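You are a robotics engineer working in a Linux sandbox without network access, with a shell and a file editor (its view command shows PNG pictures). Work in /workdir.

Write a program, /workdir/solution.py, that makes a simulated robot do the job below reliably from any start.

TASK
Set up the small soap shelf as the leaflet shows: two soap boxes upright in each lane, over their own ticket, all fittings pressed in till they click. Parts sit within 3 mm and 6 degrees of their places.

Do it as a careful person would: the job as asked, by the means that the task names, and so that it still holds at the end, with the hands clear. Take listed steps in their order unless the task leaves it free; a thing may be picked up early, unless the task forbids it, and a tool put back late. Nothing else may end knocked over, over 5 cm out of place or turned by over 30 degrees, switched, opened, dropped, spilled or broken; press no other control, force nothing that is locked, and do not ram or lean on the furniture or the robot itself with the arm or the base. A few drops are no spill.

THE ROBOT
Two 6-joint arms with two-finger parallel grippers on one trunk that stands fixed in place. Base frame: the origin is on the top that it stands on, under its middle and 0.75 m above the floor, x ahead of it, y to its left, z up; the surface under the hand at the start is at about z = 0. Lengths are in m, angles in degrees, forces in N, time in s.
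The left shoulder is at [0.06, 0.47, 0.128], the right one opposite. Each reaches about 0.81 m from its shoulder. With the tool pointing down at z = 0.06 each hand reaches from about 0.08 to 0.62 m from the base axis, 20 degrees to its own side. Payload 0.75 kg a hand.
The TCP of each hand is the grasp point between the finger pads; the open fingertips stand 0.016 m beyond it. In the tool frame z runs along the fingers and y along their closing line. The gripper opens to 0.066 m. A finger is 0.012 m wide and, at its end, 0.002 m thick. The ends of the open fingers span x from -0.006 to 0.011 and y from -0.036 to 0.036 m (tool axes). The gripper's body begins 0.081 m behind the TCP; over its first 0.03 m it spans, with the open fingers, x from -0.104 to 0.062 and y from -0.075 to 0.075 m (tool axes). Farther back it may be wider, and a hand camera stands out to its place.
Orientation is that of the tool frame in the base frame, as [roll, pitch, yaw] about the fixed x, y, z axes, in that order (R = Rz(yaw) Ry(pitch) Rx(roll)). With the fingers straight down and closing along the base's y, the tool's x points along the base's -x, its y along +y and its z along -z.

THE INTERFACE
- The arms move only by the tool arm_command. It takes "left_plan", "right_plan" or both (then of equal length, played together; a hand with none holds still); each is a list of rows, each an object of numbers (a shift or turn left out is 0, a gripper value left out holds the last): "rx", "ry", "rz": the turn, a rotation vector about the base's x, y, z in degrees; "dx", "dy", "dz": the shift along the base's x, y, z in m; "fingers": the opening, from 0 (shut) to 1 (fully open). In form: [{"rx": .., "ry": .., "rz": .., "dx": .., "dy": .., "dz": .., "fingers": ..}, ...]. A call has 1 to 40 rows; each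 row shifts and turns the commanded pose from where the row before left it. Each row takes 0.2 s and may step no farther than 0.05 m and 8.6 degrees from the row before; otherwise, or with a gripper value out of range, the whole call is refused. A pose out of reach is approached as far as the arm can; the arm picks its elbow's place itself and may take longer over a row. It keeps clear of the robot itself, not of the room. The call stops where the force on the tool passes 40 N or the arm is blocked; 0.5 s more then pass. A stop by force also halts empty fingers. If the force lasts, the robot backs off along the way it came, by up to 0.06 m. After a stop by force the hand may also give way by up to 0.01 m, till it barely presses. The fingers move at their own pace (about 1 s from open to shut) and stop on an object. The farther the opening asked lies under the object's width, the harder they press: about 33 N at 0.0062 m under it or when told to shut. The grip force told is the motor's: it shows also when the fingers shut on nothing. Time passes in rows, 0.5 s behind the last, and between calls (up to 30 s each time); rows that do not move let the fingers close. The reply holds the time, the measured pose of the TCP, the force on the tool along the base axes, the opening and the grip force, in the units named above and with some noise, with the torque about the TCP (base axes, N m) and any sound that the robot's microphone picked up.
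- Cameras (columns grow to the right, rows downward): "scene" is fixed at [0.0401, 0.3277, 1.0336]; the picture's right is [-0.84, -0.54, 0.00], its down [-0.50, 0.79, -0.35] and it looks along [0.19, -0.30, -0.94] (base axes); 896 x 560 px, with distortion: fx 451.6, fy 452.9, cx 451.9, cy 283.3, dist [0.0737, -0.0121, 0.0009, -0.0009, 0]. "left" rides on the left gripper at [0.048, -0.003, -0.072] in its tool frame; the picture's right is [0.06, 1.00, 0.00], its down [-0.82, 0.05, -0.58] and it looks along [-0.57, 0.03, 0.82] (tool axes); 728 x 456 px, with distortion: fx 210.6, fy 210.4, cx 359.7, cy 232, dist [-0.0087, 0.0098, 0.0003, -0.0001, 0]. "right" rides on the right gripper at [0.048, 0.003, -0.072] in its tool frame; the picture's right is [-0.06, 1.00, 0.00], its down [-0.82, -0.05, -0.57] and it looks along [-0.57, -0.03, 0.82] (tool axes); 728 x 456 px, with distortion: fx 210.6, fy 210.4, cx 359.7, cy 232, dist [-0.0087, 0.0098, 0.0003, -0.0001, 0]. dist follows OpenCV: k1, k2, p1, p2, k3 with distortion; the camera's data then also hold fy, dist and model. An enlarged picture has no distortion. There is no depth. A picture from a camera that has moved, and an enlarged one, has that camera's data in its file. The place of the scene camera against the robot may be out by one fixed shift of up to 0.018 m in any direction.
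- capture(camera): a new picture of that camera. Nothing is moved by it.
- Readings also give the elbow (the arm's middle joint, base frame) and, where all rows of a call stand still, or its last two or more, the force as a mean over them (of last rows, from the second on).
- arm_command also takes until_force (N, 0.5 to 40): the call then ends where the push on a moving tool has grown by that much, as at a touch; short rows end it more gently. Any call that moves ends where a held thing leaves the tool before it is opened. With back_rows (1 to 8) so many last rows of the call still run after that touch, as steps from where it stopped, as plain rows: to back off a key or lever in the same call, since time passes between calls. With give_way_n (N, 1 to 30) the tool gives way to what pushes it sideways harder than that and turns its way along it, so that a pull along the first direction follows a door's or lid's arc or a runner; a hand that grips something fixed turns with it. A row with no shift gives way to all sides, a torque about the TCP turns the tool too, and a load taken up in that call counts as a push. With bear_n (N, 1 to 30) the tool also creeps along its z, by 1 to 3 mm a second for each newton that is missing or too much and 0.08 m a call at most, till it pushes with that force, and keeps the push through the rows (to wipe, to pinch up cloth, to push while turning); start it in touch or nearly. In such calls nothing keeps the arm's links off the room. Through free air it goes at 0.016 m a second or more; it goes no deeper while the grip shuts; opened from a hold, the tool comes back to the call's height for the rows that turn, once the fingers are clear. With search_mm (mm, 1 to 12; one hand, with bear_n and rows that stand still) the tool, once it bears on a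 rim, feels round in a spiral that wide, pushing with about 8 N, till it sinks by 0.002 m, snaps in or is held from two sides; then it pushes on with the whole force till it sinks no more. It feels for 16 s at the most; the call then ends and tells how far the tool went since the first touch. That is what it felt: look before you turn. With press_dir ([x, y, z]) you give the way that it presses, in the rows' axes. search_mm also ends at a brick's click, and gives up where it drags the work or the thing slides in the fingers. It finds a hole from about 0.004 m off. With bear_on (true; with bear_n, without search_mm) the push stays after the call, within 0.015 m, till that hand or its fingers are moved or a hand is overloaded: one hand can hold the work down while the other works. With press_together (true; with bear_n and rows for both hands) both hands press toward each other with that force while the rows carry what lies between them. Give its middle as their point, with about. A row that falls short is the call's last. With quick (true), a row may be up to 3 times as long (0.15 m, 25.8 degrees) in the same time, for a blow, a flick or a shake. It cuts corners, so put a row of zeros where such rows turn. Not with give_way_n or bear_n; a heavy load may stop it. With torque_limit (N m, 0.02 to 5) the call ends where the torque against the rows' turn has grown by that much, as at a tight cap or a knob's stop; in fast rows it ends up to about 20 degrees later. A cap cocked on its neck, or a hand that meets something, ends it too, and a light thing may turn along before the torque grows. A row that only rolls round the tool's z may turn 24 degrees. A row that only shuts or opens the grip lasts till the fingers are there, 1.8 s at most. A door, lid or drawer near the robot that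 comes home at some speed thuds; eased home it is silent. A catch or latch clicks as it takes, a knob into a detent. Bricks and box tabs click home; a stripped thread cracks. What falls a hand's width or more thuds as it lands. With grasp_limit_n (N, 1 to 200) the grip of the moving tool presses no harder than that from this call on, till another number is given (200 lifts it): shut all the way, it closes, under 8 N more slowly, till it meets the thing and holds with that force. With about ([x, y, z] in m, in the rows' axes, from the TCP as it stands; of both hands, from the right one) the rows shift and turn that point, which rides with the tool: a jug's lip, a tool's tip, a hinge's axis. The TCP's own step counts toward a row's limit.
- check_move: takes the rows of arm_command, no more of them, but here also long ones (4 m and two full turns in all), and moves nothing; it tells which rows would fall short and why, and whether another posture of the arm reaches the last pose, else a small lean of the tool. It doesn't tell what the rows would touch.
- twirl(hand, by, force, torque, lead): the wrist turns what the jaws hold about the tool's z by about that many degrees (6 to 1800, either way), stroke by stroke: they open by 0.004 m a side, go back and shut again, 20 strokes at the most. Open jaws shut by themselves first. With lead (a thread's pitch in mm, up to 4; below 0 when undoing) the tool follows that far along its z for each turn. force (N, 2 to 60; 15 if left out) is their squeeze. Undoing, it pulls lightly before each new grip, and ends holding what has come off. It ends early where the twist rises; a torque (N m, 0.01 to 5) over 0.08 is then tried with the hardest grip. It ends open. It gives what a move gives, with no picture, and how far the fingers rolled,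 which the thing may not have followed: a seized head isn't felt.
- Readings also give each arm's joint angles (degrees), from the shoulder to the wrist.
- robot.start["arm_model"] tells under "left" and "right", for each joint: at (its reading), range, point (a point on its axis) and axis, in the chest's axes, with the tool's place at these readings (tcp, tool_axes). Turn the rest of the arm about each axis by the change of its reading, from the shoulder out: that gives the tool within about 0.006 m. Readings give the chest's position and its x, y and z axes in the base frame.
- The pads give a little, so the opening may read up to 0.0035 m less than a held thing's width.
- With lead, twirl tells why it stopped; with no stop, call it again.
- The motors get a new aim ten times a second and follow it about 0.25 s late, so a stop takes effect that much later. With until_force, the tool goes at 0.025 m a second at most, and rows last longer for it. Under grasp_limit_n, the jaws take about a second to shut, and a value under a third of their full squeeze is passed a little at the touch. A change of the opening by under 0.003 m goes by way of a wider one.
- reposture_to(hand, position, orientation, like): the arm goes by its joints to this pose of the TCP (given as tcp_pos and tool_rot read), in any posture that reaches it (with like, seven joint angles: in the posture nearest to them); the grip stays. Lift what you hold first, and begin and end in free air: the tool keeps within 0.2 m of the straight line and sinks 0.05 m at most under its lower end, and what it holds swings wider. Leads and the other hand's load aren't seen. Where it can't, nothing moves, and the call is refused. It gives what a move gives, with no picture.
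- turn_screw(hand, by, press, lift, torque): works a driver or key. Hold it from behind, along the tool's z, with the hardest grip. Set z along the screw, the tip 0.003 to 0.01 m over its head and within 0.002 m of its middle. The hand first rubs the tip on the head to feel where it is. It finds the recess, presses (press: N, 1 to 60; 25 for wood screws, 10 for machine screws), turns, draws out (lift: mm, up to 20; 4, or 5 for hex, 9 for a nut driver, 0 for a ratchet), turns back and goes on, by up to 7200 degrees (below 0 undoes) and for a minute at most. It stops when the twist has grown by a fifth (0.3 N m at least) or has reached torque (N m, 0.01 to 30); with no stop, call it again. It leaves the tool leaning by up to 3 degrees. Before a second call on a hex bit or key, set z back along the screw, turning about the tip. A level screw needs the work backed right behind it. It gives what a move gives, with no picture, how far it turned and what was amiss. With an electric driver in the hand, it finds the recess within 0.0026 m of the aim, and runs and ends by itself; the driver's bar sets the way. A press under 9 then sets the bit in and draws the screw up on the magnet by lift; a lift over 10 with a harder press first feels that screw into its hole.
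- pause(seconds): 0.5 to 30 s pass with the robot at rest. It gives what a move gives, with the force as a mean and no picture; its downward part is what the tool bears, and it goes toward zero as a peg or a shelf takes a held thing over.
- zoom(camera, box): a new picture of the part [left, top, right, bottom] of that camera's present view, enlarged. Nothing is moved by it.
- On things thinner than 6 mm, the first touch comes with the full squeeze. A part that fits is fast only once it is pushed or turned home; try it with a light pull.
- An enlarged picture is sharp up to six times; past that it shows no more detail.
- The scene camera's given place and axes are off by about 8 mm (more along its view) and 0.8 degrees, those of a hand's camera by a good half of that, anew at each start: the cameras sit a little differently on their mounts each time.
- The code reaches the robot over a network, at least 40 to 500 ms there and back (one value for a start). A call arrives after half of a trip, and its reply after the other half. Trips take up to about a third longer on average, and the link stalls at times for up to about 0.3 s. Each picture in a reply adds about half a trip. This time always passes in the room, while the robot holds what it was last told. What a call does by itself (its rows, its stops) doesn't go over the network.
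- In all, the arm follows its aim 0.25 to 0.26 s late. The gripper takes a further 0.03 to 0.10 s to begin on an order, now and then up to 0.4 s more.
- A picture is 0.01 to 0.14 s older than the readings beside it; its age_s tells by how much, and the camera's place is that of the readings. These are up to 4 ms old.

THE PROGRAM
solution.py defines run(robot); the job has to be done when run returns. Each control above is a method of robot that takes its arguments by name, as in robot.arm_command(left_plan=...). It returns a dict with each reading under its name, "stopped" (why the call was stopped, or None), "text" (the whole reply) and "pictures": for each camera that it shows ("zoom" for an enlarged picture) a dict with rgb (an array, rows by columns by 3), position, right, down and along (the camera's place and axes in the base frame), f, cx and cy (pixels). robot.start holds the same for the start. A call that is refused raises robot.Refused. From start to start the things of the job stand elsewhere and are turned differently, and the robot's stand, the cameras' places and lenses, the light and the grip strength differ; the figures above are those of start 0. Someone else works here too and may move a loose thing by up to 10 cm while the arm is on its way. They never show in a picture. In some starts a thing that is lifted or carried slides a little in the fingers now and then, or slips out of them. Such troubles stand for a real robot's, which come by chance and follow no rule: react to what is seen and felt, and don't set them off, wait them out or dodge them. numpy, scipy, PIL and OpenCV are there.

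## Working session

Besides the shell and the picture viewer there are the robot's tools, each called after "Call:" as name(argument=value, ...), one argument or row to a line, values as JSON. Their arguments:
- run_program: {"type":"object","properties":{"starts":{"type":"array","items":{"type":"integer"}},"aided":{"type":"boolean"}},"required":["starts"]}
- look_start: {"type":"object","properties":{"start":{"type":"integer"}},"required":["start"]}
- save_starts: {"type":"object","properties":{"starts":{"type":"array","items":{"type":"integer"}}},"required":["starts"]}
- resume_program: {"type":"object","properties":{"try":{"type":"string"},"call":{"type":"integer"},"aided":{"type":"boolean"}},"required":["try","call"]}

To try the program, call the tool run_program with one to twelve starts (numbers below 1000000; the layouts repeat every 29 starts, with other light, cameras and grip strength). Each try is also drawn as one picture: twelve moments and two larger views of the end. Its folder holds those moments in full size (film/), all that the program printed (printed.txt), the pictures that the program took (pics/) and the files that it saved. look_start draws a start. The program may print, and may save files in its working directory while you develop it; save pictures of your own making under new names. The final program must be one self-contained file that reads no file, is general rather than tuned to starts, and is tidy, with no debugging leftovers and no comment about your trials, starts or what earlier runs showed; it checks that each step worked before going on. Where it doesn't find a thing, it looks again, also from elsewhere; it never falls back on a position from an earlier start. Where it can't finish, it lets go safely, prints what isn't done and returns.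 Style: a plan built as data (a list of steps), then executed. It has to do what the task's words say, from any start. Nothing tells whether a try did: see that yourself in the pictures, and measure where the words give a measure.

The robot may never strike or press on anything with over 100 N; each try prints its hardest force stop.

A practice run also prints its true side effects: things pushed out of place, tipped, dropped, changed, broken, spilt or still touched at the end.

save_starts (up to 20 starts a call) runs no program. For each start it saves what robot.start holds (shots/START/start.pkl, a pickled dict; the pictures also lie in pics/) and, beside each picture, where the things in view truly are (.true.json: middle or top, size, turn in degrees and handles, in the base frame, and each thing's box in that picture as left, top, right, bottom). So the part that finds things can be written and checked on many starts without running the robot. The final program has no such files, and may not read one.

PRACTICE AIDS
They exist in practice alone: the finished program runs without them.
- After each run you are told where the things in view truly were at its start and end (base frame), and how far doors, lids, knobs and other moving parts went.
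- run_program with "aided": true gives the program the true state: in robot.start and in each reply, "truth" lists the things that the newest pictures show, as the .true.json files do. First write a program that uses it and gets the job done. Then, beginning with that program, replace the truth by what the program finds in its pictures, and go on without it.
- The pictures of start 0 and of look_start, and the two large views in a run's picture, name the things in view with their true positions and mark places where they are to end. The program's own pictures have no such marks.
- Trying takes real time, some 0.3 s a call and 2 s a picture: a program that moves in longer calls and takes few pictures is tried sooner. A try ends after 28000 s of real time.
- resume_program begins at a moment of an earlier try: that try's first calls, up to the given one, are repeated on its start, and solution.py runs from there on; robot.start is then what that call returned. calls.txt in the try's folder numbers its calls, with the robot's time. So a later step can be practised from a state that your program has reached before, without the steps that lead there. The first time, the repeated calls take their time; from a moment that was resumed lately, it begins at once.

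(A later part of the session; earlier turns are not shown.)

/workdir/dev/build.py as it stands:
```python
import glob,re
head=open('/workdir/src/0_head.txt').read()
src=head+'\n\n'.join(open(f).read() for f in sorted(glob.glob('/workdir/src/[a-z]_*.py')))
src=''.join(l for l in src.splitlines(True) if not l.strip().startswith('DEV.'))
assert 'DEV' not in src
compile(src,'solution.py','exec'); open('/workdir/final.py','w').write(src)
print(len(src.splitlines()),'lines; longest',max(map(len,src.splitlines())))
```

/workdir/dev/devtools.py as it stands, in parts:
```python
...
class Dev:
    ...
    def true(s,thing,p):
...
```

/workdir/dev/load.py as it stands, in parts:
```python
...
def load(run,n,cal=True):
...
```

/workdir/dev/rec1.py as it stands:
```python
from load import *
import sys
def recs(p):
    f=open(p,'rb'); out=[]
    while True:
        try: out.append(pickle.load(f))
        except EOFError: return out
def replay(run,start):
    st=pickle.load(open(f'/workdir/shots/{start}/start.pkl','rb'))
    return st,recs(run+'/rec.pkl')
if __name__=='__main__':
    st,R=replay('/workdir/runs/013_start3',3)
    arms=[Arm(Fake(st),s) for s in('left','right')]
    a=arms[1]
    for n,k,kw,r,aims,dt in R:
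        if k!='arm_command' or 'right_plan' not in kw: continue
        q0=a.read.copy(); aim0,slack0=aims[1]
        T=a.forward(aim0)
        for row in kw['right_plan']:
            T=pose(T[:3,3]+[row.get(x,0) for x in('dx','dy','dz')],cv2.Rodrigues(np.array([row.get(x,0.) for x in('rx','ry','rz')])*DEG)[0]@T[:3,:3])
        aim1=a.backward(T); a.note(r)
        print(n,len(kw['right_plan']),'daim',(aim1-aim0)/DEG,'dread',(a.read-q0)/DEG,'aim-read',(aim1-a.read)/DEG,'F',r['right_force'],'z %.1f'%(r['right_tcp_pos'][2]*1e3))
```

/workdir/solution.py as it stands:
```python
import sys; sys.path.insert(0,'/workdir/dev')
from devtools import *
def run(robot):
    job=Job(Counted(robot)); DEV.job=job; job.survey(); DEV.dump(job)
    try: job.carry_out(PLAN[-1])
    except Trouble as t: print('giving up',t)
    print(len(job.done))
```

```bash
cd /workdir; cat src/i_job.py; cat dev/devtools.py
```

```text
# ---------------------------------------------------------------- the work

# Postures from which each hand looks over its half of the table: waist, radius, tilt and roll.
SWEEP = [(75, 0.38, 5, 0), (42, 0.42, 15, 0), (20, 0.41, 18, 0), (0, 0.40, 20, 0), (14, 0.45, 0, -90),
         (5, 0.38, 5, -90), (8, 0.28, 0, -90), (15, 0.36, 10, 0), (45, 0.31, 0, 0), (88, 0.31, 0, 0),
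         (90, 0.32, 0, 165), (55, 0.33, 0, 165), (15, 0.35, 0, 165)]


@dataclass
class Load:
    arm: Arm
    thing: Thing
    grip: Grip
    pose: np.ndarray        # of the part in the tool's frame
    stop_over: list         # the place on the table that it is bound for, if any, with what that is worth
    chances: int = 4        # how often it may still be offered to its place before it is gripped anew


class Job:
    def __init__(self, robot):
        self.arms = [Arm(robot, side) for side in ("left", "right")]
        for arm in self.arms:
            arm.gains = white_balance(robot.start["pictures"][arm.side]["rgb"])
        self.world = World()
        self.busy = self.arms[0]    # the arm that worked last
        self.focus = None           # where to look after some trouble
        self.attempt = []           # the tool's pose that is being tried, if any
        self.load = None
        self.retreat = None         # in a tight place: the pose to go back to, and how wide to open
        self.done = []

    # getting about

    def travel(self, arm, tool, opening=None):
        """Rise, cross over and come down to a pose; the other arm makes room first."""
        for other in self.arms:
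            if other is not arm:
                self.park(other)
        self.cross(arm, tool, opening)

    def cross(self, arm, tool, opening=None):
        load = self.load if self.load and self.load.arm is arm else None
        hand = (round(max(arm.opening, opening or 0)), *((load.thing, load.pose) if load else ()))
        up, down = (climb(self.world, arm, end, *hand) for end in (arm.tool, tool))
        if not (up and down):
            raise NoWay(f"no room for the {arm.side} arm above its work")
        arm.go(up[1:] + route(self.world, arm, up[-1], down[-1], *hand) + down[-2::-1], opening)

    def park(self, arm):
        if np.abs(arm.read - PARKED).max() > 8 * DEG:
            self.cross(arm, arm.forward(PARKED + arm.offsets))

    # looking

    def sweep(self):
        views = []
        for arm in self.arms:
            self.park(arm)
        for arm in self.arms:
            for waist, radius, tilt, roll in SWEEP:
                facing = rot_z(arm.sign * waist * DEG)
                arm.go([arm.posture(pose(arm.shoulder * (1, 1, 0) + facing @ (radius, 0, 0.23),
                                         facing @ rot_y(-tilt * DEG) @ pointing_down(arm.sign * roll * DEG)))],
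                       FULL_OPENING)
                views.append(arm.look())
            arm.go([PARKED])
        return views

    def survey(self):
        """Find the base, calibrate both arms by it, then measure all that stands on the table."""
        world, sightings = self.world, []
        for arm in self.arms:
            arm.go([PARKED])
        views = self.sweep()
        world.base = search_base(views)

        def sight(view):
            view.arm.locate(view)
            if (np.linalg.norm(view.pose[:3, 3] - world.base[:3, 3]) < 0.42
                    and len(outline_in(view, base_traces(SLOTS), world.base, ())[0]) > 300):
                known = sum(seen[0].arm is view.arm for seen in sightings)
                fit = locate_base(view, world.base, (36 if known < 4 else 20) * MM)
                if fit.support > 0.7:
                    sightings.append(sighting(view, fit))
                    world.base = calibrate(self.arms, world.base, sightings)

        for view in sorted(views, key=lambda view: np.linalg.norm(view.pose[:3, 3] - world.base[:3, 3])):
            sight(view)
        for arm in self.arms:
            arm.looked = [view.read + arm.offsets for view, *_ in sightings if view.arm is arm]
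            for view in self.look_at(arm, world.base[:3, 3], 6):
                views.append(view)
                sight(view)
            if sum(view.arm is arm for view, *_ in sightings) < 4:
                raise Trouble(f"the {arm.side} hand does not see the base well enough")
        for view in views:
            view.arm.locate(view)
        world.measure_room(views)
        world.things = list(find_things(views, world.fixed, []))
        world.measure_clutter(views)
        self.focus = world.base[:3, 3]

    def take_in(self, views):
        """Forget the loose things that these pictures show to be gone, and add the new ones."""
        world = self.world

        def borne_out(thing, unseen):
            others = [other for other in world.things if other is not thing]
            return agreement(nearest_views(views, thing.middle), thing, others, unseen)

        world.things = [thing for thing in world.things if thing.fitted or borne_out(thing, 1.0) > 0.6]
        world.carve(views)
        for new in find_changes(views, world.fixed, world.things):
            alike = [thing for thing in world.things if thing.kind is new.kind]
            world.add(new)
            if len(alike) >= new.kind.count:
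                world.things.remove(min((thing for thing in alike + [new] if not thing.fitted),
                                        key=lambda thing: borne_out(thing, 0.7)))
        DEV.world(self, views)

    def look_at(self, arm, point, count):
        """Take pictures of a point from some sides that the hand has not seen it from."""
        for q in vantages(self.world, arm, point * (1, 1, 0), count, arm.looked[-12:]):
            arm.looked.append(q)
            try:
                self.travel(arm, arm.forward(q), FULL_OPENING)
            except NoWay:
                continue
            yield arm.look()

    def look_around(self, point):
        """Take in what stands round a point, and look farther while a part is missing."""
        views = []
        for arms, count in (([self.busy], 4), (self.arms, 5), ([], 0)):
            for arm in arms:
                views += self.look_at(arm, point, count)
            if not arms:
                views += self.sweep()
            self.take_in(views)
            if not wanting(self.world.things):
                return

    def refit(self, view, thing):
        """Fit a thing that rests on something, near where it is thought to be."""
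        traces, hiders = thing.kind.traces, self.world.near(thing.middle, thing)
        rise, tilt = (0.6, 0.7) if thing.upright else (2, 3)
        fits = []
        for turn in (0,) if thing.kind.two_faced or not thing.upright else (0, np.pi):
            guess = thing.pose @ flat(0, 0, turn)
            for reach, swing, step in ((21, 12, 3), (6, 3, 1.5)):
                guess = slide_to_edges([view], traces, guess, hiders, reach * MM, swing * DEG, step * MM)
            prior = spread(np.array((8, 8, rise)) * MM, np.array((tilt, tilt, 8)) * DEG, guess[:3, :3])
            fits.append(fit_edges([view], traces, guess, prior, hiders))
        return max(fits, key=lambda fit: fit.support * (fit.count > 20))

    def measure_load(self, view):
        """See how the part sits between the fingers: as it was gripped, unless it clearly has slid."""
        load = self.load
        hiders = self.world.near(view.tool[:3, 3], load.thing, 0.3)

        def fit_from(held, slide, turn):
            prior = spread(np.array((slide, 0.7, slide)) * MM, np.array((1.5, turn, 1.5)) * DEG, held[:3, :3],
                           apply(inverse(held), TIPS))
            return fit_edges([view], load.thing.kind.traces, view.tool @ held, prior, hiders)

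        def merit(fit):
            return fit.count * (1.7 - 0.7 / max(fit.support, 0.01))

        fit, down = fit_from(load.pose, 0.9, 2), unit(view.tool[2, :3] * (-1, 0, -1)) * MM
        for turns, needed in (((0, -8, 8), min(0.8, fit.support + 0.3)), ((-17, 17, -27, 27, -38, 38), 0.94)):
            if fit.support < 0.7:
                slid = max((fit_from(pose(TIPS + down * far, rot_y(turn * DEG)) @ pose(-TIPS) @ load.pose, 2, 4)
                            for far, turn in itertools.product((0, 4.5, 9, -5), turns)), key=merit)
                if merit(slid) > merit(fit) + 0.25 * slid.count and slid.support > needed:
                    fit = slid
        DEV.held(view, load, fit)
        load.pose = inverse(view.tool) @ fit.pose
        load.thing.pose = fit.pose

    def measure_base(self, view):
        """The base's pose as this picture has it, by the empty slots and the fittings."""
        base = self.world.base
        empty = [step.place[:2] + step.slot for step in PLAN if step.slot and step not in self.done]
        near = self.world.near(base[:3, 3], reach=0.25)
        traces = [outline_in(view, base_traces(empty), base, near)]
        for thing in near:
            if thing.fitted and thing.kind not in BOXES.values():
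                point, out, colours = outline_in(view, thing.kind.traces, thing.pose,
                                                 [other for other in near if other is not thing])
                on_base = inverse(base) @ thing.pose
                traces.append((apply(on_base, point), out @ on_base[:3, :3].T, colours))
        prior = spread(0.8 * MM, 0.3 * DEG, about=apply(inverse(base), view.pose[:3, 3]))
        fit = fit_edges([view], lambda eye: traces, base, prior, reaches=(2, 1.2, 0.8))
        DEV.base(view, self, traces, fit)
        return fit.pose if fit.support > 0.45 and fit.count > 30 else base

    # handling

    def follow(self, arm, tool, within=2.2 * MM):
        """Move carefully to a pose near things, and make sure that nothing was in the way."""
        for _ in range(4):
            arm.go(arm.line(tool), pace=0.015)
            DEV.moved(arm, tool)
            miss = apply(arm.tool, TIPS) - apply(tool, TIPS)
            if np.linalg.norm(miss[:2]) < within and abs(miss[2]) < within + 0.8 * MM:
                return
            if miss[2] > 3.5 * MM and arm.force[2] > 7:
                raise Trouble("the hand has met something on its way down")
        if np.linalg.norm(miss) > 5 * MM:
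            raise Trouble("something is in the way of the hand")

    def pick(self, move):
        arm, thing, grip = move.arm, move.thing, move.hold.grip
        self.busy, self.focus = arm, thing.middle
        self.travel(arm, move.take[0], FULL_OPENING)
        view = arm.look()
        fit = self.refit(view, thing)
        DEV.seen(view, self, thing, fit)
        shift, turn = apart(thing.pose, fit.pose)
        change, thing.pose = fit.pose @ inverse(thing.pose), fit.pose
        if fit.support < 0.55 or shift > 12 * MM or turn > 12 * DEG:
            if fit.support < 0.7:
                self.world.things.remove(thing)
            raise Trouble(f"the {thing.kind.name} is not where it was")
        hover, tool = change @ move.take[0], change @ move.take[-1]
        self.attempt = [tool]
        arm.go(arm.line(hover), move.opening, pace=0.02)
        self.retreat, up = (hover, move.opening), unit((move.take[1] - move.take[2])[:3, 3])
        for height, within in ((24, 3), (9, 2.5), (0, 1.8)):
            self.follow(arm, shifted(tool, up * height * MM), within * MM)
        arm.set_fingers(0)
        DEV.gripped(arm, grip)
        if not grip.least < arm.opening < grip.width + 1.5 + (move.opening - grip.opening) * 0.6:
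            raise Trouble(f"the fingers did not close on the {thing.kind.name}")
        held = inverse(arm.tool) @ tool @ inverse(move.hold.tool)
        held[1, 3] -= apply(held, np.array(grip.tips) * MM)[1]
        self.load = Load(arm, thing, grip, held, [] if move.step else [(move.way[-1], -2)])
        if arm.opening > grip.width + 1:
            self.load.chances = 0
            raise Trouble(f"the {thing.kind.name} sits askew between the fingers")
        self.back_off(arm)
        self.attempt = []

    def back_off(self, arm):
        """Leave a tight place the way that the hand came in."""
        if self.retreat:
            (tool, _), self.retreat = self.retreat, None
            first = shifted(arm.tool, (tool[:3, 3] - arm.tool[:3, 3]) * (0, 0, 0.45))
            arm.go(arm.line(first, tool), pace=0.012)

    def put(self, way, step):
        """Set the load down along a way: on the shelf, or without a step on the table."""
        load = self.load
        arm, thing = load.arm, load.thing
        load.chances -= 1
        self.travel(arm, way[0] @ inverse(load.pose))
        view, planned = arm.look(), load.pose
        self.measure_load(view)
        shift, turn = apart(planned @ pose(thing.kind.shape.middle), load.pose @ pose(thing.kind.shape.middle))
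        if shift > 5 * MM or turn > 5 * DEG:
            load.chances *= turn < 12 * DEG
            raise Trouble(f"the {thing.kind.name} has slid in the fingers")
        change = self.measure_base(view) @ inverse(self.world.base) if step else np.eye(4)
        tools = [change @ stop @ inverse(load.pose) for stop in way]
        opening = step.opening(load.grip) if step else load.grip.opening
        self.retreat, self.attempt = (tools[0], opening), tools[-1:]
        for tool in tools[1:-1]:
            self.follow(arm, tool, (1.3 if step else 3) * MM)
        if step and step.slot:
            self.press(arm, tools[-1])
        else:
            self.lower(arm, tools[-1], (5 if step else 12) * MM)
        arm.release(opening)
        DEV.moved(arm, tools[-1], 'released')
        self.load, self.retreat, thing.pose, self.focus = None, None, way[-1], way[-1][:3, 3]
        hold = Hold(load.grip, inverse(load.pose))
        up = thing.pose[:3, 2] if step else np.array([0, 0, 1.0])
        entry = within_reach(arm, shifted(thing.pose, up * rise(thing.kind, thing.pose, hold)), hold.tool)
        arm.go(arm.line(shifted(arm.tool, (way[1] - way[-1])[:3, 3]), entry @ hold.tool), pace=0.012)
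        if step:
            self.confirm(arm, thing, step)
        self.attempt = []

    def lower(self, arm, tool, within):
        """Bring a part down until it stands."""
        arm.go(arm.line(raised(tool, -MM)), pace=0.008, touching=True)
        DEV.moved(arm, tool)
        for _ in range(3):
            height = arm.tool[2, 3]
            arm.push(2.2)
            DEV.moved(arm, tool)
            if height - MM < arm.tool[2, 3] < tool[2, 3] + 2.5 * MM:
                break
        if apart(arm.tool, tool)[0] > within:
            raise Trouble(f"the {self.load.thing.kind.name} does not come down as it should")
        arm.relax(1.0)
        DEV.moved(arm, tool)

    def press(self, arm, tool):
        """Push a fitting home until it clicks."""
        name, arm.clicks = self.load.thing.kind.name, []
        sideways = min(55 / self.load.grip.tips[2], 3)          # more would turn it in the fingers
        wiggles = [0.7 * sideways, sideways]
        arm.go(arm.line(tool), pace=0.008, touching=True)
        DEV.moved(arm, tool)
        for _ in range(9):
            miss = apply(arm.tool, TIPS) - apply(tool, TIPS)
            if arm.clicked or arm.force[2] > 25:
                break
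            if np.linalg.norm(miss[:2]) > 5.5 * MM or miss[2] < -7 * MM:
                raise Trouble(f"the {name} gives way instead of going in")
            stuck = miss[2] > 4.5 * MM and arm.force[2] > 9
            if stuck and wiggles and miss[2] < 8.5 * MM:
                arm.wiggle(wiggles.pop(0))
                DEV.log("    wiggle")
            elif miss[2] > 5 * MM and (arm.force[2] > 14 or np.linalg.norm(miss[:2]) > 3 * MM):
                raise Trouble(f"the {name} has met the rim of its slot")
            else:
                arm.push(4.5)
            DEV.moved(arm, tool)
        if not arm.clicked:
            raise Trouble(f"the {name} does not click")
        arm.relax(2.5)
        DEV.moved(arm, tool)

    def confirm(self, arm, thing, step):
        """A fitting must not have popped out again; a box must be seen to stand in its place."""
        thing.pose = self.world.base @ step.seat
        if step.slot and not arm.clicked:
            raise Trouble(f"the {thing.kind.name} has popped out again")
        if not step.slot:
            arm.set_fingers(FULL_OPENING)
            view, others = arm.look(), self.world.near(thing.middle, thing)
            seen = max(agreement([view], Thing(thing.kind, thing.pose @ flat(0, back * MM)), others)
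                       for back in (0, 3, 6))
            DEV.check(view, self, thing, seen)
            if seen < 0.55:
                raise Trouble(f"the {thing.kind.name} does not stand in its place")
        thing.fitted = True
        self.done.append(step)

    def get_clear(self):
        """Stop pushing, notice a lost load, and leave any tight place."""
        arm = self.busy
        arm.relax()
        if self.load and arm.opening < self.load.grip.least:
            self.world.things.remove(self.load.thing)
            self.load, self.focus = None, apply(arm.tool, TIPS)
        if not self.load:
            arm.set_fingers(self.retreat[1] if self.retreat else FULL_OPENING)
        self.back_off(arm)

    def recover(self):
        self.get_clear()
        if not self.load:
            self.look_around(self.focus)

    def advance(self, step):
        """Make one move towards a step."""
        load = self.load
        if load:
            goes_on = load.thing.kind is step.kind and not load.stop_over and load.chances > 0
            self.put(*ways_on(self.world, load, step if goes_on else None))
        else:
            self.focus = min((thing.middle for thing in self.world.loose if thing.kind is step.kind),
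                             key=lambda middle: np.linalg.norm(middle - self.focus), default=self.focus)
            move = step is PLAN[0] and early_move(self.world, self.arms)
            move = move or next_move(self.world, self.arms, step)
            DEV.move(self, step, move)
            self.pick(move)
            self.put(move.way, move.step)

    def carry_out(self, step):
        troubles, shaken = 0, False
        for _ in range(20):
            try:
                if shaken:
                    self.recover()
                shaken = False
                self.advance(step)
            except Trouble as trouble:
                print(f"At {step}: {trouble}.")
                DEV.trouble(self, trouble)
                self.world.mishaps += self.attempt
                self.attempt, troubles, shaken = [], troubles + 1, True
            if step in self.done:
                return
            if troubles > 9:
                break
        raise Trouble(f"{step} could not be placed")

    def inspect(self):
        """Look the shelf over; a step whose part is not seen in its place is not done."""
        views = list(self.look_at(self.busy, self.world.base[:3, 3], 3))
        for step in PLAN:
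            *others, part = sorted(self.world.things, key=lambda thing: -np.linalg.norm(
                (self.world.base @ step.seat - thing.pose)[:3, 3]))
            DEV.log('  inspect', step, round(agreement(views, part, others, 1.0), 2))
            if agreement(views, part, others, 1.0) < (0.2 if step.slot else 0.35):
                self.done.remove(step)

    def let_go(self):
        """Set down what is still held, and bring both hands clear."""
        for _ in range(3):
            try:
                self.get_clear()
                if self.load:
                    self.put(*ways_on(self.world, self.load, None))
                for arm in self.arms:
                    self.park(arm)
                return
            except Trouble as trouble:
                print(f"While letting go: {trouble}.")


def run(robot):
    job = Job(robot)
    try:
        job.survey()
        for step in PLAN:
            job.carry_out(step)
        job.inspect()
    except (Trouble, robot.Refused) as trouble:
        print(f"Giving up: {trouble}.")
    job.let_go()
    for step in PLAN:
        if step not in job.done:
            print(f"Not done: {step}.")
    print(f"{len(job.done)} of {len(PLAN)} parts are in place.")
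from load import *
import core,time
KIND={k.name:k for k in KINDS}
def tw(a,b): return to_twist(inverse(a)@b)/[MM,MM,MM,DEG,DEG,DEG]
def f1(a): return '['+' '.join('%.1f'%x for x in a)+']'
def slant(T): return round(np.degrees(np.arccos(min(1,-T[2,2]))))
class Dev:
    job=None; n=0; f=None; frame=np.eye(4); truth=None; tbase=None
    def true(s,thing,p):
        if not s.truth: return ''
        T=s.truth['things'] if isinstance(s.truth,dict) else s.truth
        for t in T:
            if 'base' in t['name']: s.tbase=flat(*t['centre'][:2],t['yaw']*DEG)
        if s.tbase is None: return ''
        p=s.tbase@inverse(s.job.world.base)@p; m=apply(p,thing.kind.shape.middle)
        T=[t for t in T if thing.kind.name.split()[-1] in t['name']]
        if not T: return ' | no truth'
        t=min(T,key=lambda t:np.linalg.norm(m-t['centre']))
        if np.linalg.norm(m-t['centre'])>.04: return ' | far'
        return f" | true-mine {f1((t['centre']-m)@p[:3,:3]/MM)} yaw {((t['yaw']-yaw_of(p)/DEG+90)%(180 if thing.kind.two_faced else 360)-90):.1f} tilt {t['tilt']} vs {np.degrees(np.arccos(min(1,p[2,2]))):.1f}"
    def log(s,*a):
        if s.f is None: s.f=open('log.txt','w')
        print(*a,file=s.f,flush=True)
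    def save(s,tag,img): cv2.imwrite(f'v{s.n:02d}{tag}.jpg',img[:,:,::-1])
    def move(s,job,step,m):
        s.n+=1; s.job=job; s.frame=job.world.base
        s.log(f'#{s.n} call {s.calls()} t={m.arm.reply["t"]:.0f} {step} {m.arm.side} {"final" if m.step else "RELAY to "+f1(m.way[-1][:3,3]/MM)} from {f1(m.thing.middle/MM)} tips {m.hold.grip.tips} slant {slant(m.thing.pose@m.hold.tool)}/{slant(m.way[-1]@m.hold.tool)}')
        s.dump(job)
        for t in job.world.things: t.logged=1
    def calls(s): return getattr(s.job.arms[0].robot,'n','?')
    def dump(s,job):
        w=job.world
        pickle.dump(dict(base=w.base,arms=[(a.offsets,a.mount,a.gains,a.aim) for a in job.arms],things=[(t.kind.name,t.pose,t.fitted) for t in w.things],room=[x.corners for x in w.room.solids],clutter=w.clutter.astype('f4'),done=[PLAN.index(d) for d in job.done]),open(f'state{s.calls()}.pkl','wb'))
    def seen(s,view,job,thing,fit):
        s.log(f'  seen {fit.support:.2f} {fit.count} {f1(tw(thing.pose,fit.pose))}'+s.true(thing,fit.pose)); s.save('a',draw(view,thing.kind.traces,fit.pose,job.world.near(thing.middle,thing)))
    def held(s,view,load,fit):
        pickle.dump(dict(side=load.arm.side,kind=load.thing.kind.name,pose=load.pose,tool=view.tool,cam=view.pose,opening=view.opening,gains=load.arm.gains,truth=s.truth,base=s.job.world.base,grip=(load.grip.axis,load.grip.tips),rgb=cv2.imencode('.png',np.uint8(np.clip(view.raw*view.balance+.5,0,255)))[1],focal=view.focal,centre=view.centre,empty=np.packbits(view.empty)),open(f'held{s.calls()}.pkl','wb'))
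        s.log(f'  held {fit.support:.2f} {fit.count} {f1(tw(view.tool@load.pose,fit.pose))} open {load.arm.opening:.1f}'+s.true(load.thing,fit.pose)); s.img=draw(view,load.thing.kind.traces,fit.pose); s.save('b',s.img)
    def base(s,view,job,traces,fit):
        at=np.eye(4); at[:3,3]=apply(inverse(job.world.base),view.tool[:3,3])*(1,1,0)
        s.log(f'  base {fit.support:.2f} {fit.count} {f1(tw(job.world.base@at,fit.pose@at))}'); s.save('b',draw(view,lambda eye:traces,fit.pose,(),img=s.img,col=(255,0,255)))
    def moved(s,arm,tool,heard=''):
        R=s.frame[:3,:3]; s.log(f'    at {f1((apply(arm.tool,TIPS)-apply(tool,TIPS))@R/MM)} {f1(turn_between(tool,arm.tool)@R/DEG)} F {f1(arm.force@R)} {heard.strip()}')
    def world(s,job,views):
        s.log('  world: wanting',[k.name for k in wanting(job.world.things)],[(t.kind.name,f1(t.middle/MM),'up' if t.upright else 'LYING') for t in job.world.things if not t.fitted and getattr(t,'logged',0)==0 or not t.upright])
        for t in job.world.things: t.logged=1
    def trouble(s,job,t):
        s.log(f'  TROUBLE at call {s.calls()}: {t}; open {job.busy.opening:.1f} tips {f1(apply(job.busy.tool,TIPS)/MM)}')
        if getattr(s,'stop',0): raise SystemExit
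    def gripped(s,arm,grip): s.log(f'  gripped {arm.opening:.1f} of {grip.width} F {arm.reply[arm.side+"_grip_force"]}')
    def check(s,view,job,thing,seen):
        s.log(f'  check {seen:.2f}'+s.true(thing,thing.pose)); s.save('c',draw(view,thing.kind.traces,thing.pose,job.world.near(thing.middle,thing)))
DEV=core.DEV=Dev()
class Counted:
    def __init__(s,robot,n=0): s.r=robot; s.n=n; s.start=robot.start; s.Refused=robot.Refused; s.rec=open('rec.pkl','wb')
    def __getattr__(s,k):
        def call(**kw):
            s.n+=1; t0=time.time(); r=getattr(s.r,k)(**kw)
            pickle.dump((s.n,k,kw,{a:b for a,b in r.items() if a not in('pictures','text')},[(a.aim,) for a in DEV.job.arms] if DEV.job else 0,time.time()-t0),s.rec); s.rec.flush()
            if r.get('truth'): DEV.truth=r['truth']
            if 'heard' in r['text'] or r['stopped']: DEV.log('    >> call',s.n,k,(r['stopped'] or '')[:90],r['text'].partition('heard')[2].strip().split('\n')[0])
            return r
        return call
def restore(robot,path,n):
    d=pickle.load(open(path,'rb')); robot.start.setdefault('pictures',{})
    for side in('left','right'): robot.start['pictures'].setdefault(side,{'rgb':np.zeros((4,4,3),'u1')})
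    job=Job(Counted(robot,n)); w=job.world; w.base=d['base']
    for a,c in zip(job.arms,d['arms']):
        a.offsets,a.mount,a.gains=c[:3]
        if len(c)>3 and abs(c[3]-a.aim).max()<2*DEG: a.aim=c[3]
        elif n: print('aim differs',a.side,(c[3]-a.aim)/DEG)
    w.things=[Thing(KIND[k],p,f) for k,p,f in d['things']]; w.room=Shape([Solid(c/MM) for c in d['room']],12*MM); w.clutter=d['clutter']; job.focus=w.base[:3,3]; job.done=[PLAN[i] for i in d['done']]
    DEV.job=job
    return job
Dev.tumbled=lambda s,t,sc:sc>.62 and s.log('    tumbled',t.kind.name,f1(t.middle/MM),f1(t.pose[2,:3]),round(sc,2))
```

```bash
cd /workdir; python3 dev/build.py && cp final.py solution.py; cp -r src /tmp/src_035; cat dev/fin.py
```

```text
2148 lines; longest 118
from rec1 import *
from devtools import f1
def final(run):
    "last known true place of each thing against its seat"
    seats={}; base=None
    for n,k,kw,r,aims,dt in recs(run+'/rec.pkl'):
        T=r.get('truth') or []
        T=T['things'] if isinstance(T,dict) else T
        for t in T:
            if 'base' in t['name']: base=flat(*t['centre'][:2],t['yaw']*DEG)
        if base is None: continue
        for t in T:
            p=apply(inverse(base),t['centre'])/MM
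            c=[(np.linalg.norm(p-s.place-s.kind.shape.middle/MM),i) for i,s in enumerate(PLAN) if s.kind.name.split()[-1] in t['name'] and (s.kind.colour not in LANES or s.kind.colour in t['name'])]
            if c and min(c)[0]<14:
                i=min(c)[1]; seats[i]=(n,p-PLAN[i].place-PLAN[i].kind.shape.middle/MM,(t['yaw']-yaw_of(base)/DEG+90)%(180 if PLAN[i].kind.two_faced else 360)-90,t['tilt'])
    return seats
if __name__=='__main__':
  for run in sys.argv[1:]:
    S=final(run); print(run[-12:],'boxes',' '.join(f1(S[i][1])+'%.0f'%S[i][2] for i in range(7,13) if i in S),'| odd',[(i,n,f1(d),round(y),t) for i,(n,d,y,t) in S.items() if not 7<=i<13 and (np.abs(d).max()>1.4 or abs(y)>2 or t>2)],'unseen',[i for i in range(19) if i not in S])
```

Call:
run_program(
  starts=[18,19,11],
)

```text
start 18: the program ran to its end; ended at 1156 s after 584 calls; force stops 0; side effects: none; picture: runs/035_start18/film.png
truly, at the start (base frame, m): slotted shelf base middle [0.328, 0.0, 0.011], turned -90.0 degrees; lavender soap box middle [0.043, -0.252, 0.026], turned -143.0 degrees; lavender soap box middle [0.153, 0.015, 0.026], turned -113.0 degrees; olive soap box middle [0.275, -0.227, 0.026], turned 3.0 degrees; olive soap box middle [0.165, -0.291, 0.026], turned -93.0 degrees; orange soap box middle [0.42, -0.372, 0.026], turned -4.0 degrees; orange soap box middle [0.572, -0.288, 0.026], turned -21.0 degrees; lane divider middle [0.14, 0.155, 0.023], turned 41.0 degrees; lane divider middle [0.236, 0.255, 0.023], turned -1.0 degrees; lane divider middle [0.536, 0.43, 0.023], turned -120.0 degrees; lane divider middle [0.344, 0.334, 0.023], turned -75.0 degrees; front fence middle [0.329, 0.217, 0.014], turned 52.0 degrees; back stop middle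 [0.611, 0.306, 0.028], turned -115.0 degrees; lavender price ticket middle [0.445, 0.138, 0.016], turned -84.0 degrees; front fence middle [0.541, 0.34, 0.014], turned -43.0 degrees; back stop middle [0.331, 0.403, 0.028], turned -122.0 degrees
truly, at the end (base frame, m): slotted shelf base middle [0.328, 0.0, 0.011], turned -90.0 degrees; lavender soap box middle [0.339, 0.085, 0.047], turned -90.0 degrees; lavender soap box middle [0.309, 0.084, 0.047], turned -90.0 degrees; olive soap box middle [0.342, -0.001, 0.047], turned -90.0 degrees; olive soap box middle [0.31, -0.001, 0.047], turned -90.0 degrees; orange soap box middle [0.309, -0.084, 0.047], turned 90.0 degrees; orange soap box middle [0.34, -0.083, 0.047], turned 91.0 degrees; lane divider middle [0.342, 0.042, 0.037], turned 90.0 degrees; lane divider middle [0.342, -0.042, 0.037], turned -90.0 degrees; lane divider middle [0.342, 0.126, 0.037], turned -90.0 degrees; lane divider middle [0.342, -0.126, 0.037], turned -90.0 degrees; front fence middle [0.292, 0.0, 0.028], turned 90.0 degrees; back stop middle [0.372, -0.084, 0.042], turned -90.0 degrees; lavender price ticket middle [0.263, 0.084, 0.03], turned -90.0 degrees; front fence middle [0.292, 0.084, 0.028], turned -90.0 degrees; back stop middle [0.372, 0.084, 0.042], turned -90.0 degrees
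At the olive box at 0, 13.5 mm on the base: the olive box is not where it was.
At the orange box at 84, 13.5 mm on the base: the orange box sits askew between the fingers.
20 of 20 parts are in place.

start 19: the program ran to its end; ended at 1253 s after 643 calls; force stops 0; side effects: none; picture: runs/035_start19/film.png
truly, at the start (base frame, m): slotted shelf base middle [0.378, 0.0, 0.011], turned -90.0 degrees; lavender soap box middle [0.621, -0.317, 0.026], turned -83.0 degrees; lavender soap box middle [0.191, -0.118, 0.026], turned -17.0 degrees; olive soap box middle [0.386, -0.333, 0.026], turned -150.0 degrees; olive soap box middle [0.327, -0.22, 0.026], turned -168.0 degrees; orange soap box middle [0.204, -0.223, 0.026], turned -85.0 degrees; orange soap box middle [0.467, -0.228, 0.026], turned -117.0 degrees; lane divider middle [0.177, 0.13, 0.023], turned 14.0 degrees; lane divider middle [0.381, 0.259, 0.023], turned -170.0 degrees; lane divider middle [0.645, 0.358, 0.023], turned -24.0 degrees; lane divider middle [0.388, 0.397, 0.023], turned -177.0 degrees; front fence middle [0.513, 0.514, 0.014], turned 72.0 degrees; back stop middle [0.5, 0.285, 0.028], turned -163.0 degrees; lavender price ticket middle [0.176, -0.047, 0.016], turned 39.0 degrees; front fence middle [0.462, 0.369, 0.014], turned -153.0 degrees; back stop middle [0.239, 0.489, 0.028], turned 8.0 degrees
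truly, at the end (base frame, m): slotted shelf base middle [0.378, 0.0, 0.011], turned -90.0 degrees; lavender soap box middle [0.393, 0.084, 0.047], turned -90.0 degrees; lavender soap box middle [0.36, 0.083, 0.047], turned 90.0 degrees; olive soap box middle [0.359, 0.002, 0.047], turned -90.0 degrees; olive soap box middle [0.39, 0.001, 0.047], turned 89.0 degrees; orange soap box middle [0.392, -0.083, 0.047], turned 90.0 degrees; orange soap box middle [0.359, -0.082, 0.047], turned -90.0 degrees; lane divider middle [0.392, 0.126, 0.037], turned 90.0 degrees; lane divider middle [0.392, -0.042, 0.037], turned -90.0 degrees; lane divider middle [0.392, -0.126, 0.037], turned 90.0 degrees; lane divider middle [0.392, 0.042, 0.037], turned -90.0 degrees; front fence middle [0.342, 0.084, 0.028], turned 90.0 degrees; back stop middle [0.422, 0.084, 0.042], turned -90.0 degrees; lavender price ticket middle [0.313, 0.084, 0.03], turned -90.0 degrees; front fence middle [0.342, 0.0, 0.028], turned -90.0 degrees; back stop middle [0.422, 0.0, 0.042], turned -90.0 degrees
At the lavender box at -84, -18.6 mm on the base: the lavender box is not where it was.
At the olive box at 0, -18.6 mm on the base: stopped in row 7 (right hand): the held thing left the tool.
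At the orange box at 84, -18.6 mm on the base: stopped in row 1 (right hand): the held thing left the tool.
At the orange box at 84, 13.5 mm on the base: the orange box does not come down as it should.
At the orange box at 84, 13.5 mm on the base: the orange box has slid in the fingers.
At the orange ticket at 84, -64.7 mm on the base: the orange ticket has met the rim of its slot.
20 of 20 parts are in place.

start 11: the program ran to its end; ended at 1251 s after 666 calls; force stops 1, the hardest at 40 N; side effects: none; picture: runs/035_start11/film.png
truly, at the start (base frame, m): slotted shelf base middle [0.378, 0.05, 0.011], turned -90.0 degrees; lavender soap box middle [0.506, -0.371, 0.026], turned 176.0 degrees; lavender soap box middle [0.294, -0.18, 0.026], turned 110.0 degrees; olive soap box middle [0.4, -0.285, 0.026], turned -80.0 degrees; olive soap box middle [0.499, -0.166, 0.026], turned 67.0 degrees; orange soap box middle [0.167, -0.2, 0.026], turned -106.0 degrees; orange soap box middle [0.204, -0.059, 0.026], turned -101.0 degrees; lane divider middle [0.229, 0.254, 0.023], turned -95.0 degrees; lane divider middle [0.329, 0.297, 0.023], turned -83.0 degrees; lane divider middle [0.272, 0.399, 0.023], turned -114.0 degrees; lane divider middle [0.209, 0.166, 0.023], turned 87.0 degrees; front fence middle [0.666, 0.497, 0.014], turned 56.0 degrees; back stop middle [0.334, 0.533, 0.028], turned -23.0 degrees; lavender price ticket middle [0.464, 0.263, 0.016], turned 44.0 degrees; front fence middle [0.453, 0.341, 0.014], turned 70.0 degrees; back stop middle [0.22, 0.475, 0.028], turned 44.0 degrees
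truly, at the end (base frame, m): slotted shelf base middle [0.378, 0.05, 0.011], turned -90.0 degrees; lavender soap box middle [0.392, 0.133, 0.047], turned -90.0 degrees; lavender soap box middle [0.359, 0.132, 0.047], turned 90.0 degrees; olive soap box middle [0.361, 0.051, 0.047], turned 90.0 degrees; olive soap box middle [0.392, 0.052, 0.047], turned 90.0 degrees; orange soap box middle [0.392, -0.033, 0.047], turned 90.0 degrees; orange soap box middle [0.36, -0.032, 0.047], turned -91.0 degrees; lane divider middle [0.392, -0.076, 0.037], turned 90.0 degrees; lane divider middle [0.392, 0.008, 0.037], turned 90.0 degrees; lane divider middle [0.392, 0.176, 0.037], turned -90.0 degrees; lane divider middle [0.392, 0.092, 0.037], turned 90.0 degrees; front fence middle [0.342, -0.034, 0.028], turned -90.0 degrees; back stop middle [0.423, 0.05, 0.042], turned -90.0 degrees; lavender price ticket middle [0.313, 0.134, 0.03], turned -90.0 degrees; front fence middle [0.342, 0.05, 0.028], turned -90.0 degrees; back stop middle [0.422, -0.034, 0.042], turned -90.0 degrees
At the divider at 42, 14 mm on the base: the divider has met the rim of its slot.
At the front fence at 84, -36 mm on the base: the fingers did not close on the front fence.
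At the lavender box at -84, -18.6 mm on the base: the hand has met something on its way down.
At the orange box at 84, -18.6 mm on the base: stopped in row 8 (right hand): the held thing left the tool.
At the lavender box at -84, 13.5 mm on the base: the lavender box sits askew between the fingers.
At the lavender box at -84, 13.5 mm on the base: the lavender box has slid in the fingers.
At the orange box at 84, 13.5 mm on the base: the orange box is not where it was.
At the orange ticket at 84, -64.7 mm on the base: the orange ticket has met the rim of its slot.
At the orange ticket at 84, -64.7 mm on the base: stopped in row 7 (right hand): the force on the tool passed its limit at 40 N (the readings are from after the stop).
20 of 20 parts are in place.
```

View /workdir/runs/035_start11/film.png

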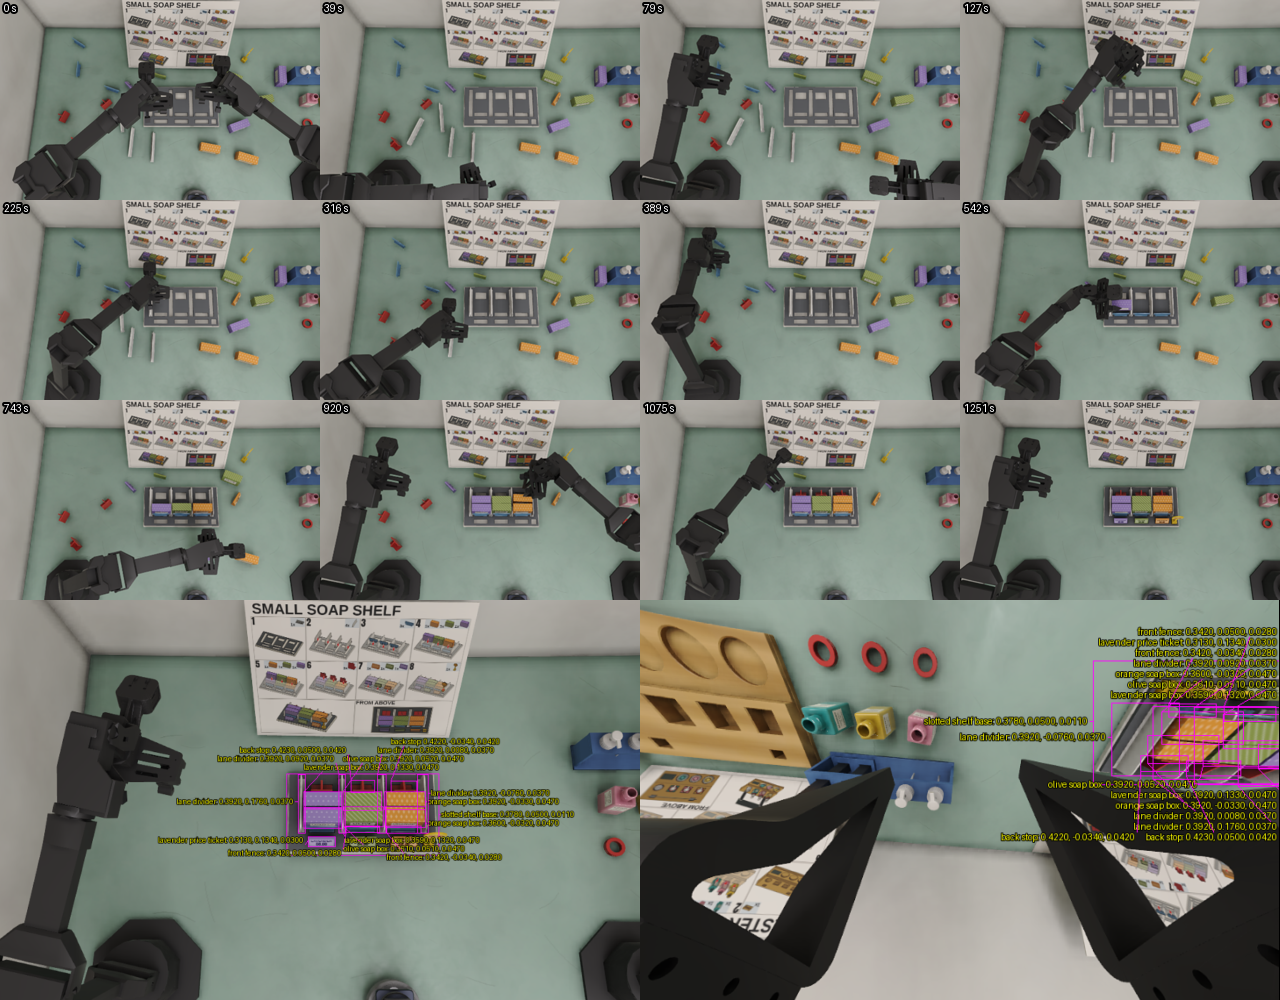

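```bash
cd /workdir; ls runs/035_start11 runs/035_start11/film; du -sh runs; df -h /workdir | tail -1
```

```text
runs/035_start11:
calls.txt
film
film.png
pics
printed.txt
solution.py

runs/035_start11/film:
00_0s.png
01_39s.png
02_79s.png
03_127s.png
04_225s.png
05_316s.png
06_389s.png
07_542s.png
08_743s.png
09_920s.png
10_1075s.png
11_1251s.png
3.1G	runs
/dev/vda        252G  5.0G   77G   7% /
```

```bash
cd /workdir; grep -n -i "stopped\|limit" runs/035_start11/calls.txt | head; sed -n 1,3p runs/035_start11/calls.txt | cut -c1-300; ls start0 start0/pics shots | head -60; python3 -c "
import json,glob
f=sorted(glob.glob('shots/*/pics/*scene*.true.json'))[0]
d=json.load(open(f)); print(f); print(type(d)); print(json.dumps(d)[:2500])"
```

```text
1 2.7 s arm_command
2 6.1 s arm_command
3 9.6 s arm_command
shots:
0
1
10
11
12
13
14
15
16
17
18
19
2
3
4
5
6
7
8
9

start0:
pics

start0/pics:
000_left.json
000_left.png
000_right.json
000_right.png
000_scene.json
000_scene.png
shots/0/pics/000_scene.true.json
<class 'dict'>
{"time_s": 0.0, "things": [{"name": "slotted shelf base", "centre": [0.33, -0.019, 0.011], "size": [0.312, 0.172, 0.021], "yaw": -90.0, "tilt": 0, "foot_top_z": [0.0, 0.021], "box": [388, 194, 494, 328]}, {"name": "lavender soap box", "centre": [0.294, -0.375, 0.026], "size": [0.076, 0.03, 0.052], "yaw": 21.0, "tilt": 0, "foot_top_z": [0.0, 0.052], "box": [501, 143, 533, 169]}, {"name": "lavender soap box", "centre": [0.274, -0.288, 0.026], "size": [0.076, 0.03, 0.052], "yaw": -55.0, "tilt": 0, "foot_top_z": [0.0, 0.052], "box": [499, 165, 515, 202]}, {"name": "olive soap box", "centre": [0.404, -0.235, 0.026], "size": [0.076, 0.03, 0.052], "yaw": 16.0, "tilt": 0, "foot_top_z": [0.0, 0.052], "box": [438, 163, 468, 190]}, {"name": "olive soap box", "centre":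 [0.181, -0.235, 0.026], "size": [0.076, 0.03, 0.052], "yaw": 59.0, "tilt": 0, "foot_top_z": [0.0, 0.052], "box": [512, 201, 547, 232]}, {"name": "orange soap box", "centre": [0.403, -0.379, 0.026], "size": [0.076, 0.03, 0.052], "yaw": -178.0, "tilt": 0, "foot_top_z": [0.0, 0.052], "box": [467, 127, 498, 153]}, {"name": "orange soap box", "centre": [0.125, -0.002, 0.026], "size": [0.076, 0.03, 0.052], "yaw": 143.0, "tilt": 0, "foot_top_z": [0.0, 0.052], "box": [488, 283, 515, 324]}, {"name": "lane divider", "centre": [0.143, 0.122, 0.023], "size": [0.014, 0.116, 0.046], "yaw": 163.0, "tilt": 0, "foot_top_z": [0.0, 0.046], "box": [445, 326, 487, 365]}, {"name": "lane divider", "centre": [0.296, 0.225, 0.023], "size": [0.014, 0.116, 0.046], "yaw": -61.0, "tilt": 0, "foot_top_z": [0.0, 0.046], "box": [358, 343, 412, 353]}, {"name": "lane divider", "centre": [0.324, 0.343, 0.023], "size": [0.014, 0.116, 0.046], "yaw": 91.0, "tilt": 0, "foot_top_z": [0.0, 0.046], "box": [318, 370, 367, 399]}, {"name": "lane divider", "centre": [0.429, 0.247, 0.023], "size": [0.014, 0.116, 0.046], "yaw": 39.0, "tilt": 0, "foot_top_z": [0.0, 0.046], "box": [328, 298, 337, 352]}, {"name": "front fence", "centre": [0.579, 0.316, 0.014], "size": [0.068, 0.014, 0.027], "yaw": 127.0, "tilt": 0, "foot_top_z": [0.0, 0.027], "box": [258, 301, 268, 332]}, {"name": "back stop", "centre": [0.106, 0.297, 0.028], "size": [0.044, 0.028, 0.056], "yaw": 116.0, "tilt": 0, "foot_top_z": [0.0, 0.056], "box": [429, 409, 446, 435]}, {"name": "lavender price ticket", "centre": [0.46, 0.13, 0.016], "size": [0.054, 0.016, 0.031], "yaw": -96.0, "tilt": 0, "foot_top_z": [0.0, 0.031], "box": [341, 270, 356, 290]}, {"name": "front fence", "centre": [0.203
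```

```bash
cd /workdir/dev; python3 fin.py ../runs/017_* ../runs/018_* ../runs/019_* ../runs/030_* ../runs/032_* 2>&1 | cut -c1-330
```

```text
s/017_start0 boxes [-2.0 0.6 0.1]0 [1.0 -0.4 0.1]0 [-1.0 0.6 0.1]0 [-1.0 -1.5 0.1]0 [-2.0 0.5 0.1]0 [-1.0 -0.5 0.1]0 | odd [(16, 630, '[0.0 -0.3 0.5]', 0, 4)] unseen [6, 13, 18]
s/017_start1 boxes [1.0 1.6 0.1]0 [1.0 2.6 0.1]0 [0.0 2.6 1.1]0 [1.0 -0.5 0.1]0 [-1.0 1.5 0.1]0 [1.0 1.5 0.1]0 | odd [(6, 607, '[0.0 0.0 1.5]', 0, 0)] unseen [4, 14, 17, 18]
s/017_start2 boxes [-1.9 2.0 0.1]-1 [-1.1 0.9 0.1]0 [-1.9 1.5 0.1]0 [-1.3 0.5 0.1]-1 [-0.3 0.4 0.1]-1 [-0.4 -0.3 0.1]0 | odd [] unseen [4, 14, 17, 18]
s/017_start4 boxes [0.4 1.5 0.1]0 [-0.6 0.6 1.1]0 [-0.5 2.7 1.1]0 [-0.6 -0.5 0.1]0 [-0.5 0.5 0.1]0 [-0.4 1.6 0.1]0 | odd [(5, 645, '[-0.3 -0.0 1.5]', 0, 0), (6, 645, '[-0.2 -0.9 1.5]', 0, 0), (16, 645, '[-0.3 0.6 0.5]', 0, 3)] unseen [4, 13, 17, 18]
s/018_start3 boxes [0.0 0.6 0.1]0 [-1.0 0.6 0.1]0 [0.0 0.6 0.1]0 [0.0 0.5 0.1]0 [0.0 -0.5 0.1]0 [1.0 -0.5 0.1]0 | odd [] unseen [6, 14, 18]
s/018_start5 boxes [0.0 2.6 0.1]0 [0.0 1.6 0.1]0 [1.0 0.6 0.1]0 [1.0 0.5 0.1]0 [2.0 -0.5 0.1]0 [2.0 0.5 0.1]0 | odd [] unseen [5, 15, 18]
s/018_start6 boxes [0.0 1.6 0.1]0 [1.0 1.6 0.1]0 [-1.0 1.6 0.1]0 [-1.0 0.5 0.1]1 [0.0 0.5 0.1]0 [1.0 0.5 0.1]0 | odd [] unseen [6, 13, 17, 18]
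s/018_start7 boxes [-1.2 2.4 0.1]-1 [-0.8 1.6 0.1]0 [-1.6 -1.1 0.1]0 [-0.8 2.5 0.1]0 [-1.6 -0.3 0.1]0 [-2.5 -3.0 0.1]0 | odd [] unseen [6, 14, 17, 18]
/019_start16 boxes [0.6 -0.9 0.1]1 [-1.3 -0.4 0.1]1 [-1.3 2.2 0.1]0 | odd [(3, 435, '[-0.7 1.8 0.0]', 1, 0), (6, 435, '[0.4 1.5 0.5]', 0, 0)] unseen [4, 10, 11, 12, 13, 14, 15, 16, 17, 18]
/019_start17 boxes [-1.0 0.6 0.1]0 [0.0 -0.4 0.1]0 [-1.0 1.6 0.1]0 [-1.0 0.5 0.1]0 [1.0 -0.5 0.1]0 [2.0 0.5 0.1]0 | odd [] unseen [6, 14, 17, 18]
s/019_start8 boxes [1.5 0.3 0.1]0 [-0.3 0.6 0.1]0 [-1.0 0.8 0.1]0 [1.7 -0.7 0.1]0 [-0.1 -0.5 0.1]0 [0.3 1.7 0.1]0 | odd [] unseen [6, 13, 17, 18]
s/019_start9 boxes [1.3 -0.5 0.1]0 [0.3 -0.4 0.1]0 [0.4 0.6 0.1]-1 [0.4 0.4 0.1]0 [0.5 -0.5 0.1]0 [1.5 -0.5 0.1]1 | odd [] unseen [4, 15, 17, 18]
/030_start10 boxes [-1.0 -0.4 0.1]0 [-0.0 -0.4 0.1]0 [0.0 -0.4 0.1]0 [-1.0 1.5 0.1]0 [1.0 0.5 0.1]0 [-1.0 0.5 0.1]0 | odd [] unseen [6, 14, 17, 18]
/030_start11 boxes [2.0 0.6 0.1]0 [0.0 0.6 0.1]0 [1.0 0.6 0.1]0 | odd [] unseen [4, 10, 11, 12, 13, 14, 15, 16, 17, 18]
/030_start12 boxes [-0.7 0.1 0.1]-1 [-0.4 0.5 0.1]0 [-1.1 0.8 0.1]0 [0.4 1.3 0.1]0 [-1.1 -0.5 0.1]0 [1.1 1.0 0.1]0 | odd [(4, 644, '[-1.1 -12.6 -4.5]', -1, 90), (16, 633, '[-0.7 0.1 9.5]', 0, 1)] unseen [5, 13, 17, 18]
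/030_start13 boxes [2.0 -0.4 0.1]0 [-2.0 -0.4 0.1]1 [0.0 1.6 0.1]1 [0.0 0.5 0.1]1 [-1.0 -2.5 0.1]1 [0.0 1.5 0.1]1 | odd [(15, 629, '[0.0 1.6 0.0]', 0, 0)] unseen [4, 14, 17, 18]
/032_start11 boxes [2.0 -0.4 0.1]-1 [1.0 1.6 0.1]0 [0.0 0.6 0.1]0 [1.0 1.5 0.1]0 [-1.0 0.5 0.1]0 [0.0 1.5 0.1]0 | odd [] unseen [4, 13, 17, 18]
/032_start12 boxes [2.2 1.4 0.1]0 [-1.5 1.4 0.1]0 [-0.0 -0.2 0.1]0 [1.4 1.4 0.1]0 [0.8 0.6 0.1]0 [2.0 2.1 0.1]0 | odd [] unseen [6, 13, 18]
/032_start14 boxes [0.0 0.6 0.1]0 [-0.0 -0.4 0.1]0 [0.0 1.6 0.1]0 [0.0 0.5 0.1]0 [2.0 1.5 0.1]0 [1.0 0.5 0.1]0 | odd [] unseen [5, 15, 17, 18]
/032_start15 boxes [2.0 1.6 0.1]0 [-0.0 -0.4 0.1]0 [-1.0 0.6 0.1]0 [1.0 1.5 0.1]0 [1.0 0.5 0.1]0 [0.0 0.5 0.1]0 | odd [] unseen [4, 15, 17, 18]
```

```bash
cd /workdir; ls -t dev | tr '\n' ' '; echo; ls runs | tr '\n' ' '; echo; ls pics | head; grep -l -i "leaflet\|above" dev/*.py | head
```

```text
m.png t59.py __pycache__ devtools.py t56.py e6.py replay.py e5.py t60.py e4.py t58.py e3.py e2.py t57.py e1.py t55.py t54.py t53.py n.png w.py t52.py t51.py t50.py t49.py t48.py t47.py t46.py t45.py t44.py t42.py t43.py t34.py t27.py t41.py drops.py t40.py t39.py t38.py t37.py t36.py t35.py t33.py t32.py t31.py t30.py t29.py t28.py t26.py seen.pkl t22.py t25.py t24.py t23.py t21.py ed.py t20.py fin.py build.py whole.py t19.py t18.py t17.py t16.py t15.py t14.py rec5.py rec4.py rec3.py rec2.py rec1.py t12.py t11.py m10.png m11.png t10.py t9.py t8.py t7.py t6.py t5.py mm.py exp.py t4.py t3.py load.py t2.py survey0.py t1.py partfit.py m2.png armgrav.py lagfit2.py lagfit.py armfit.py basefit.pkl basefit.py basefit2.py shapefit.py core.py kit2.py kin.py mont.py kit.py lst.py 
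002_start1 003_start3 004_start0 004_start1 005_start0 005_start2 005_start3 005_start4 005_start5 005_start6 005_start7 006_start7 007_start10 007_start11 008_start15 009_start7 010_start0 010_start15 010_start16 010_start17 010_start2 010_start9 011_start0 012_start3 013_start3 014_start3 015_start3 016_start3 017_start0 017_start1 017_start2 017_start4 018_start3 018_start5 018_start6 018_start7 019_start16 019_start17 019_start8 019_start9 020_start9 021_start9 022_start9 023_start9 024_start9 025_start9 026_start9 027_start16 028_start8 029_start8 030_start10 030_start11 030_start12 030_start13 031_start13 032_start11 032_start12 032_start14 032_start15 033_start1 033_start11 033_start13 033_start17 033_start18 033_start19 033_start5 033_start6 034_start1 034_start11 034_start13 034_start17 034_start18 034_start19 034_start5 034_start6 035_start11 035_start18 035_start19 
dev/t49.py
```

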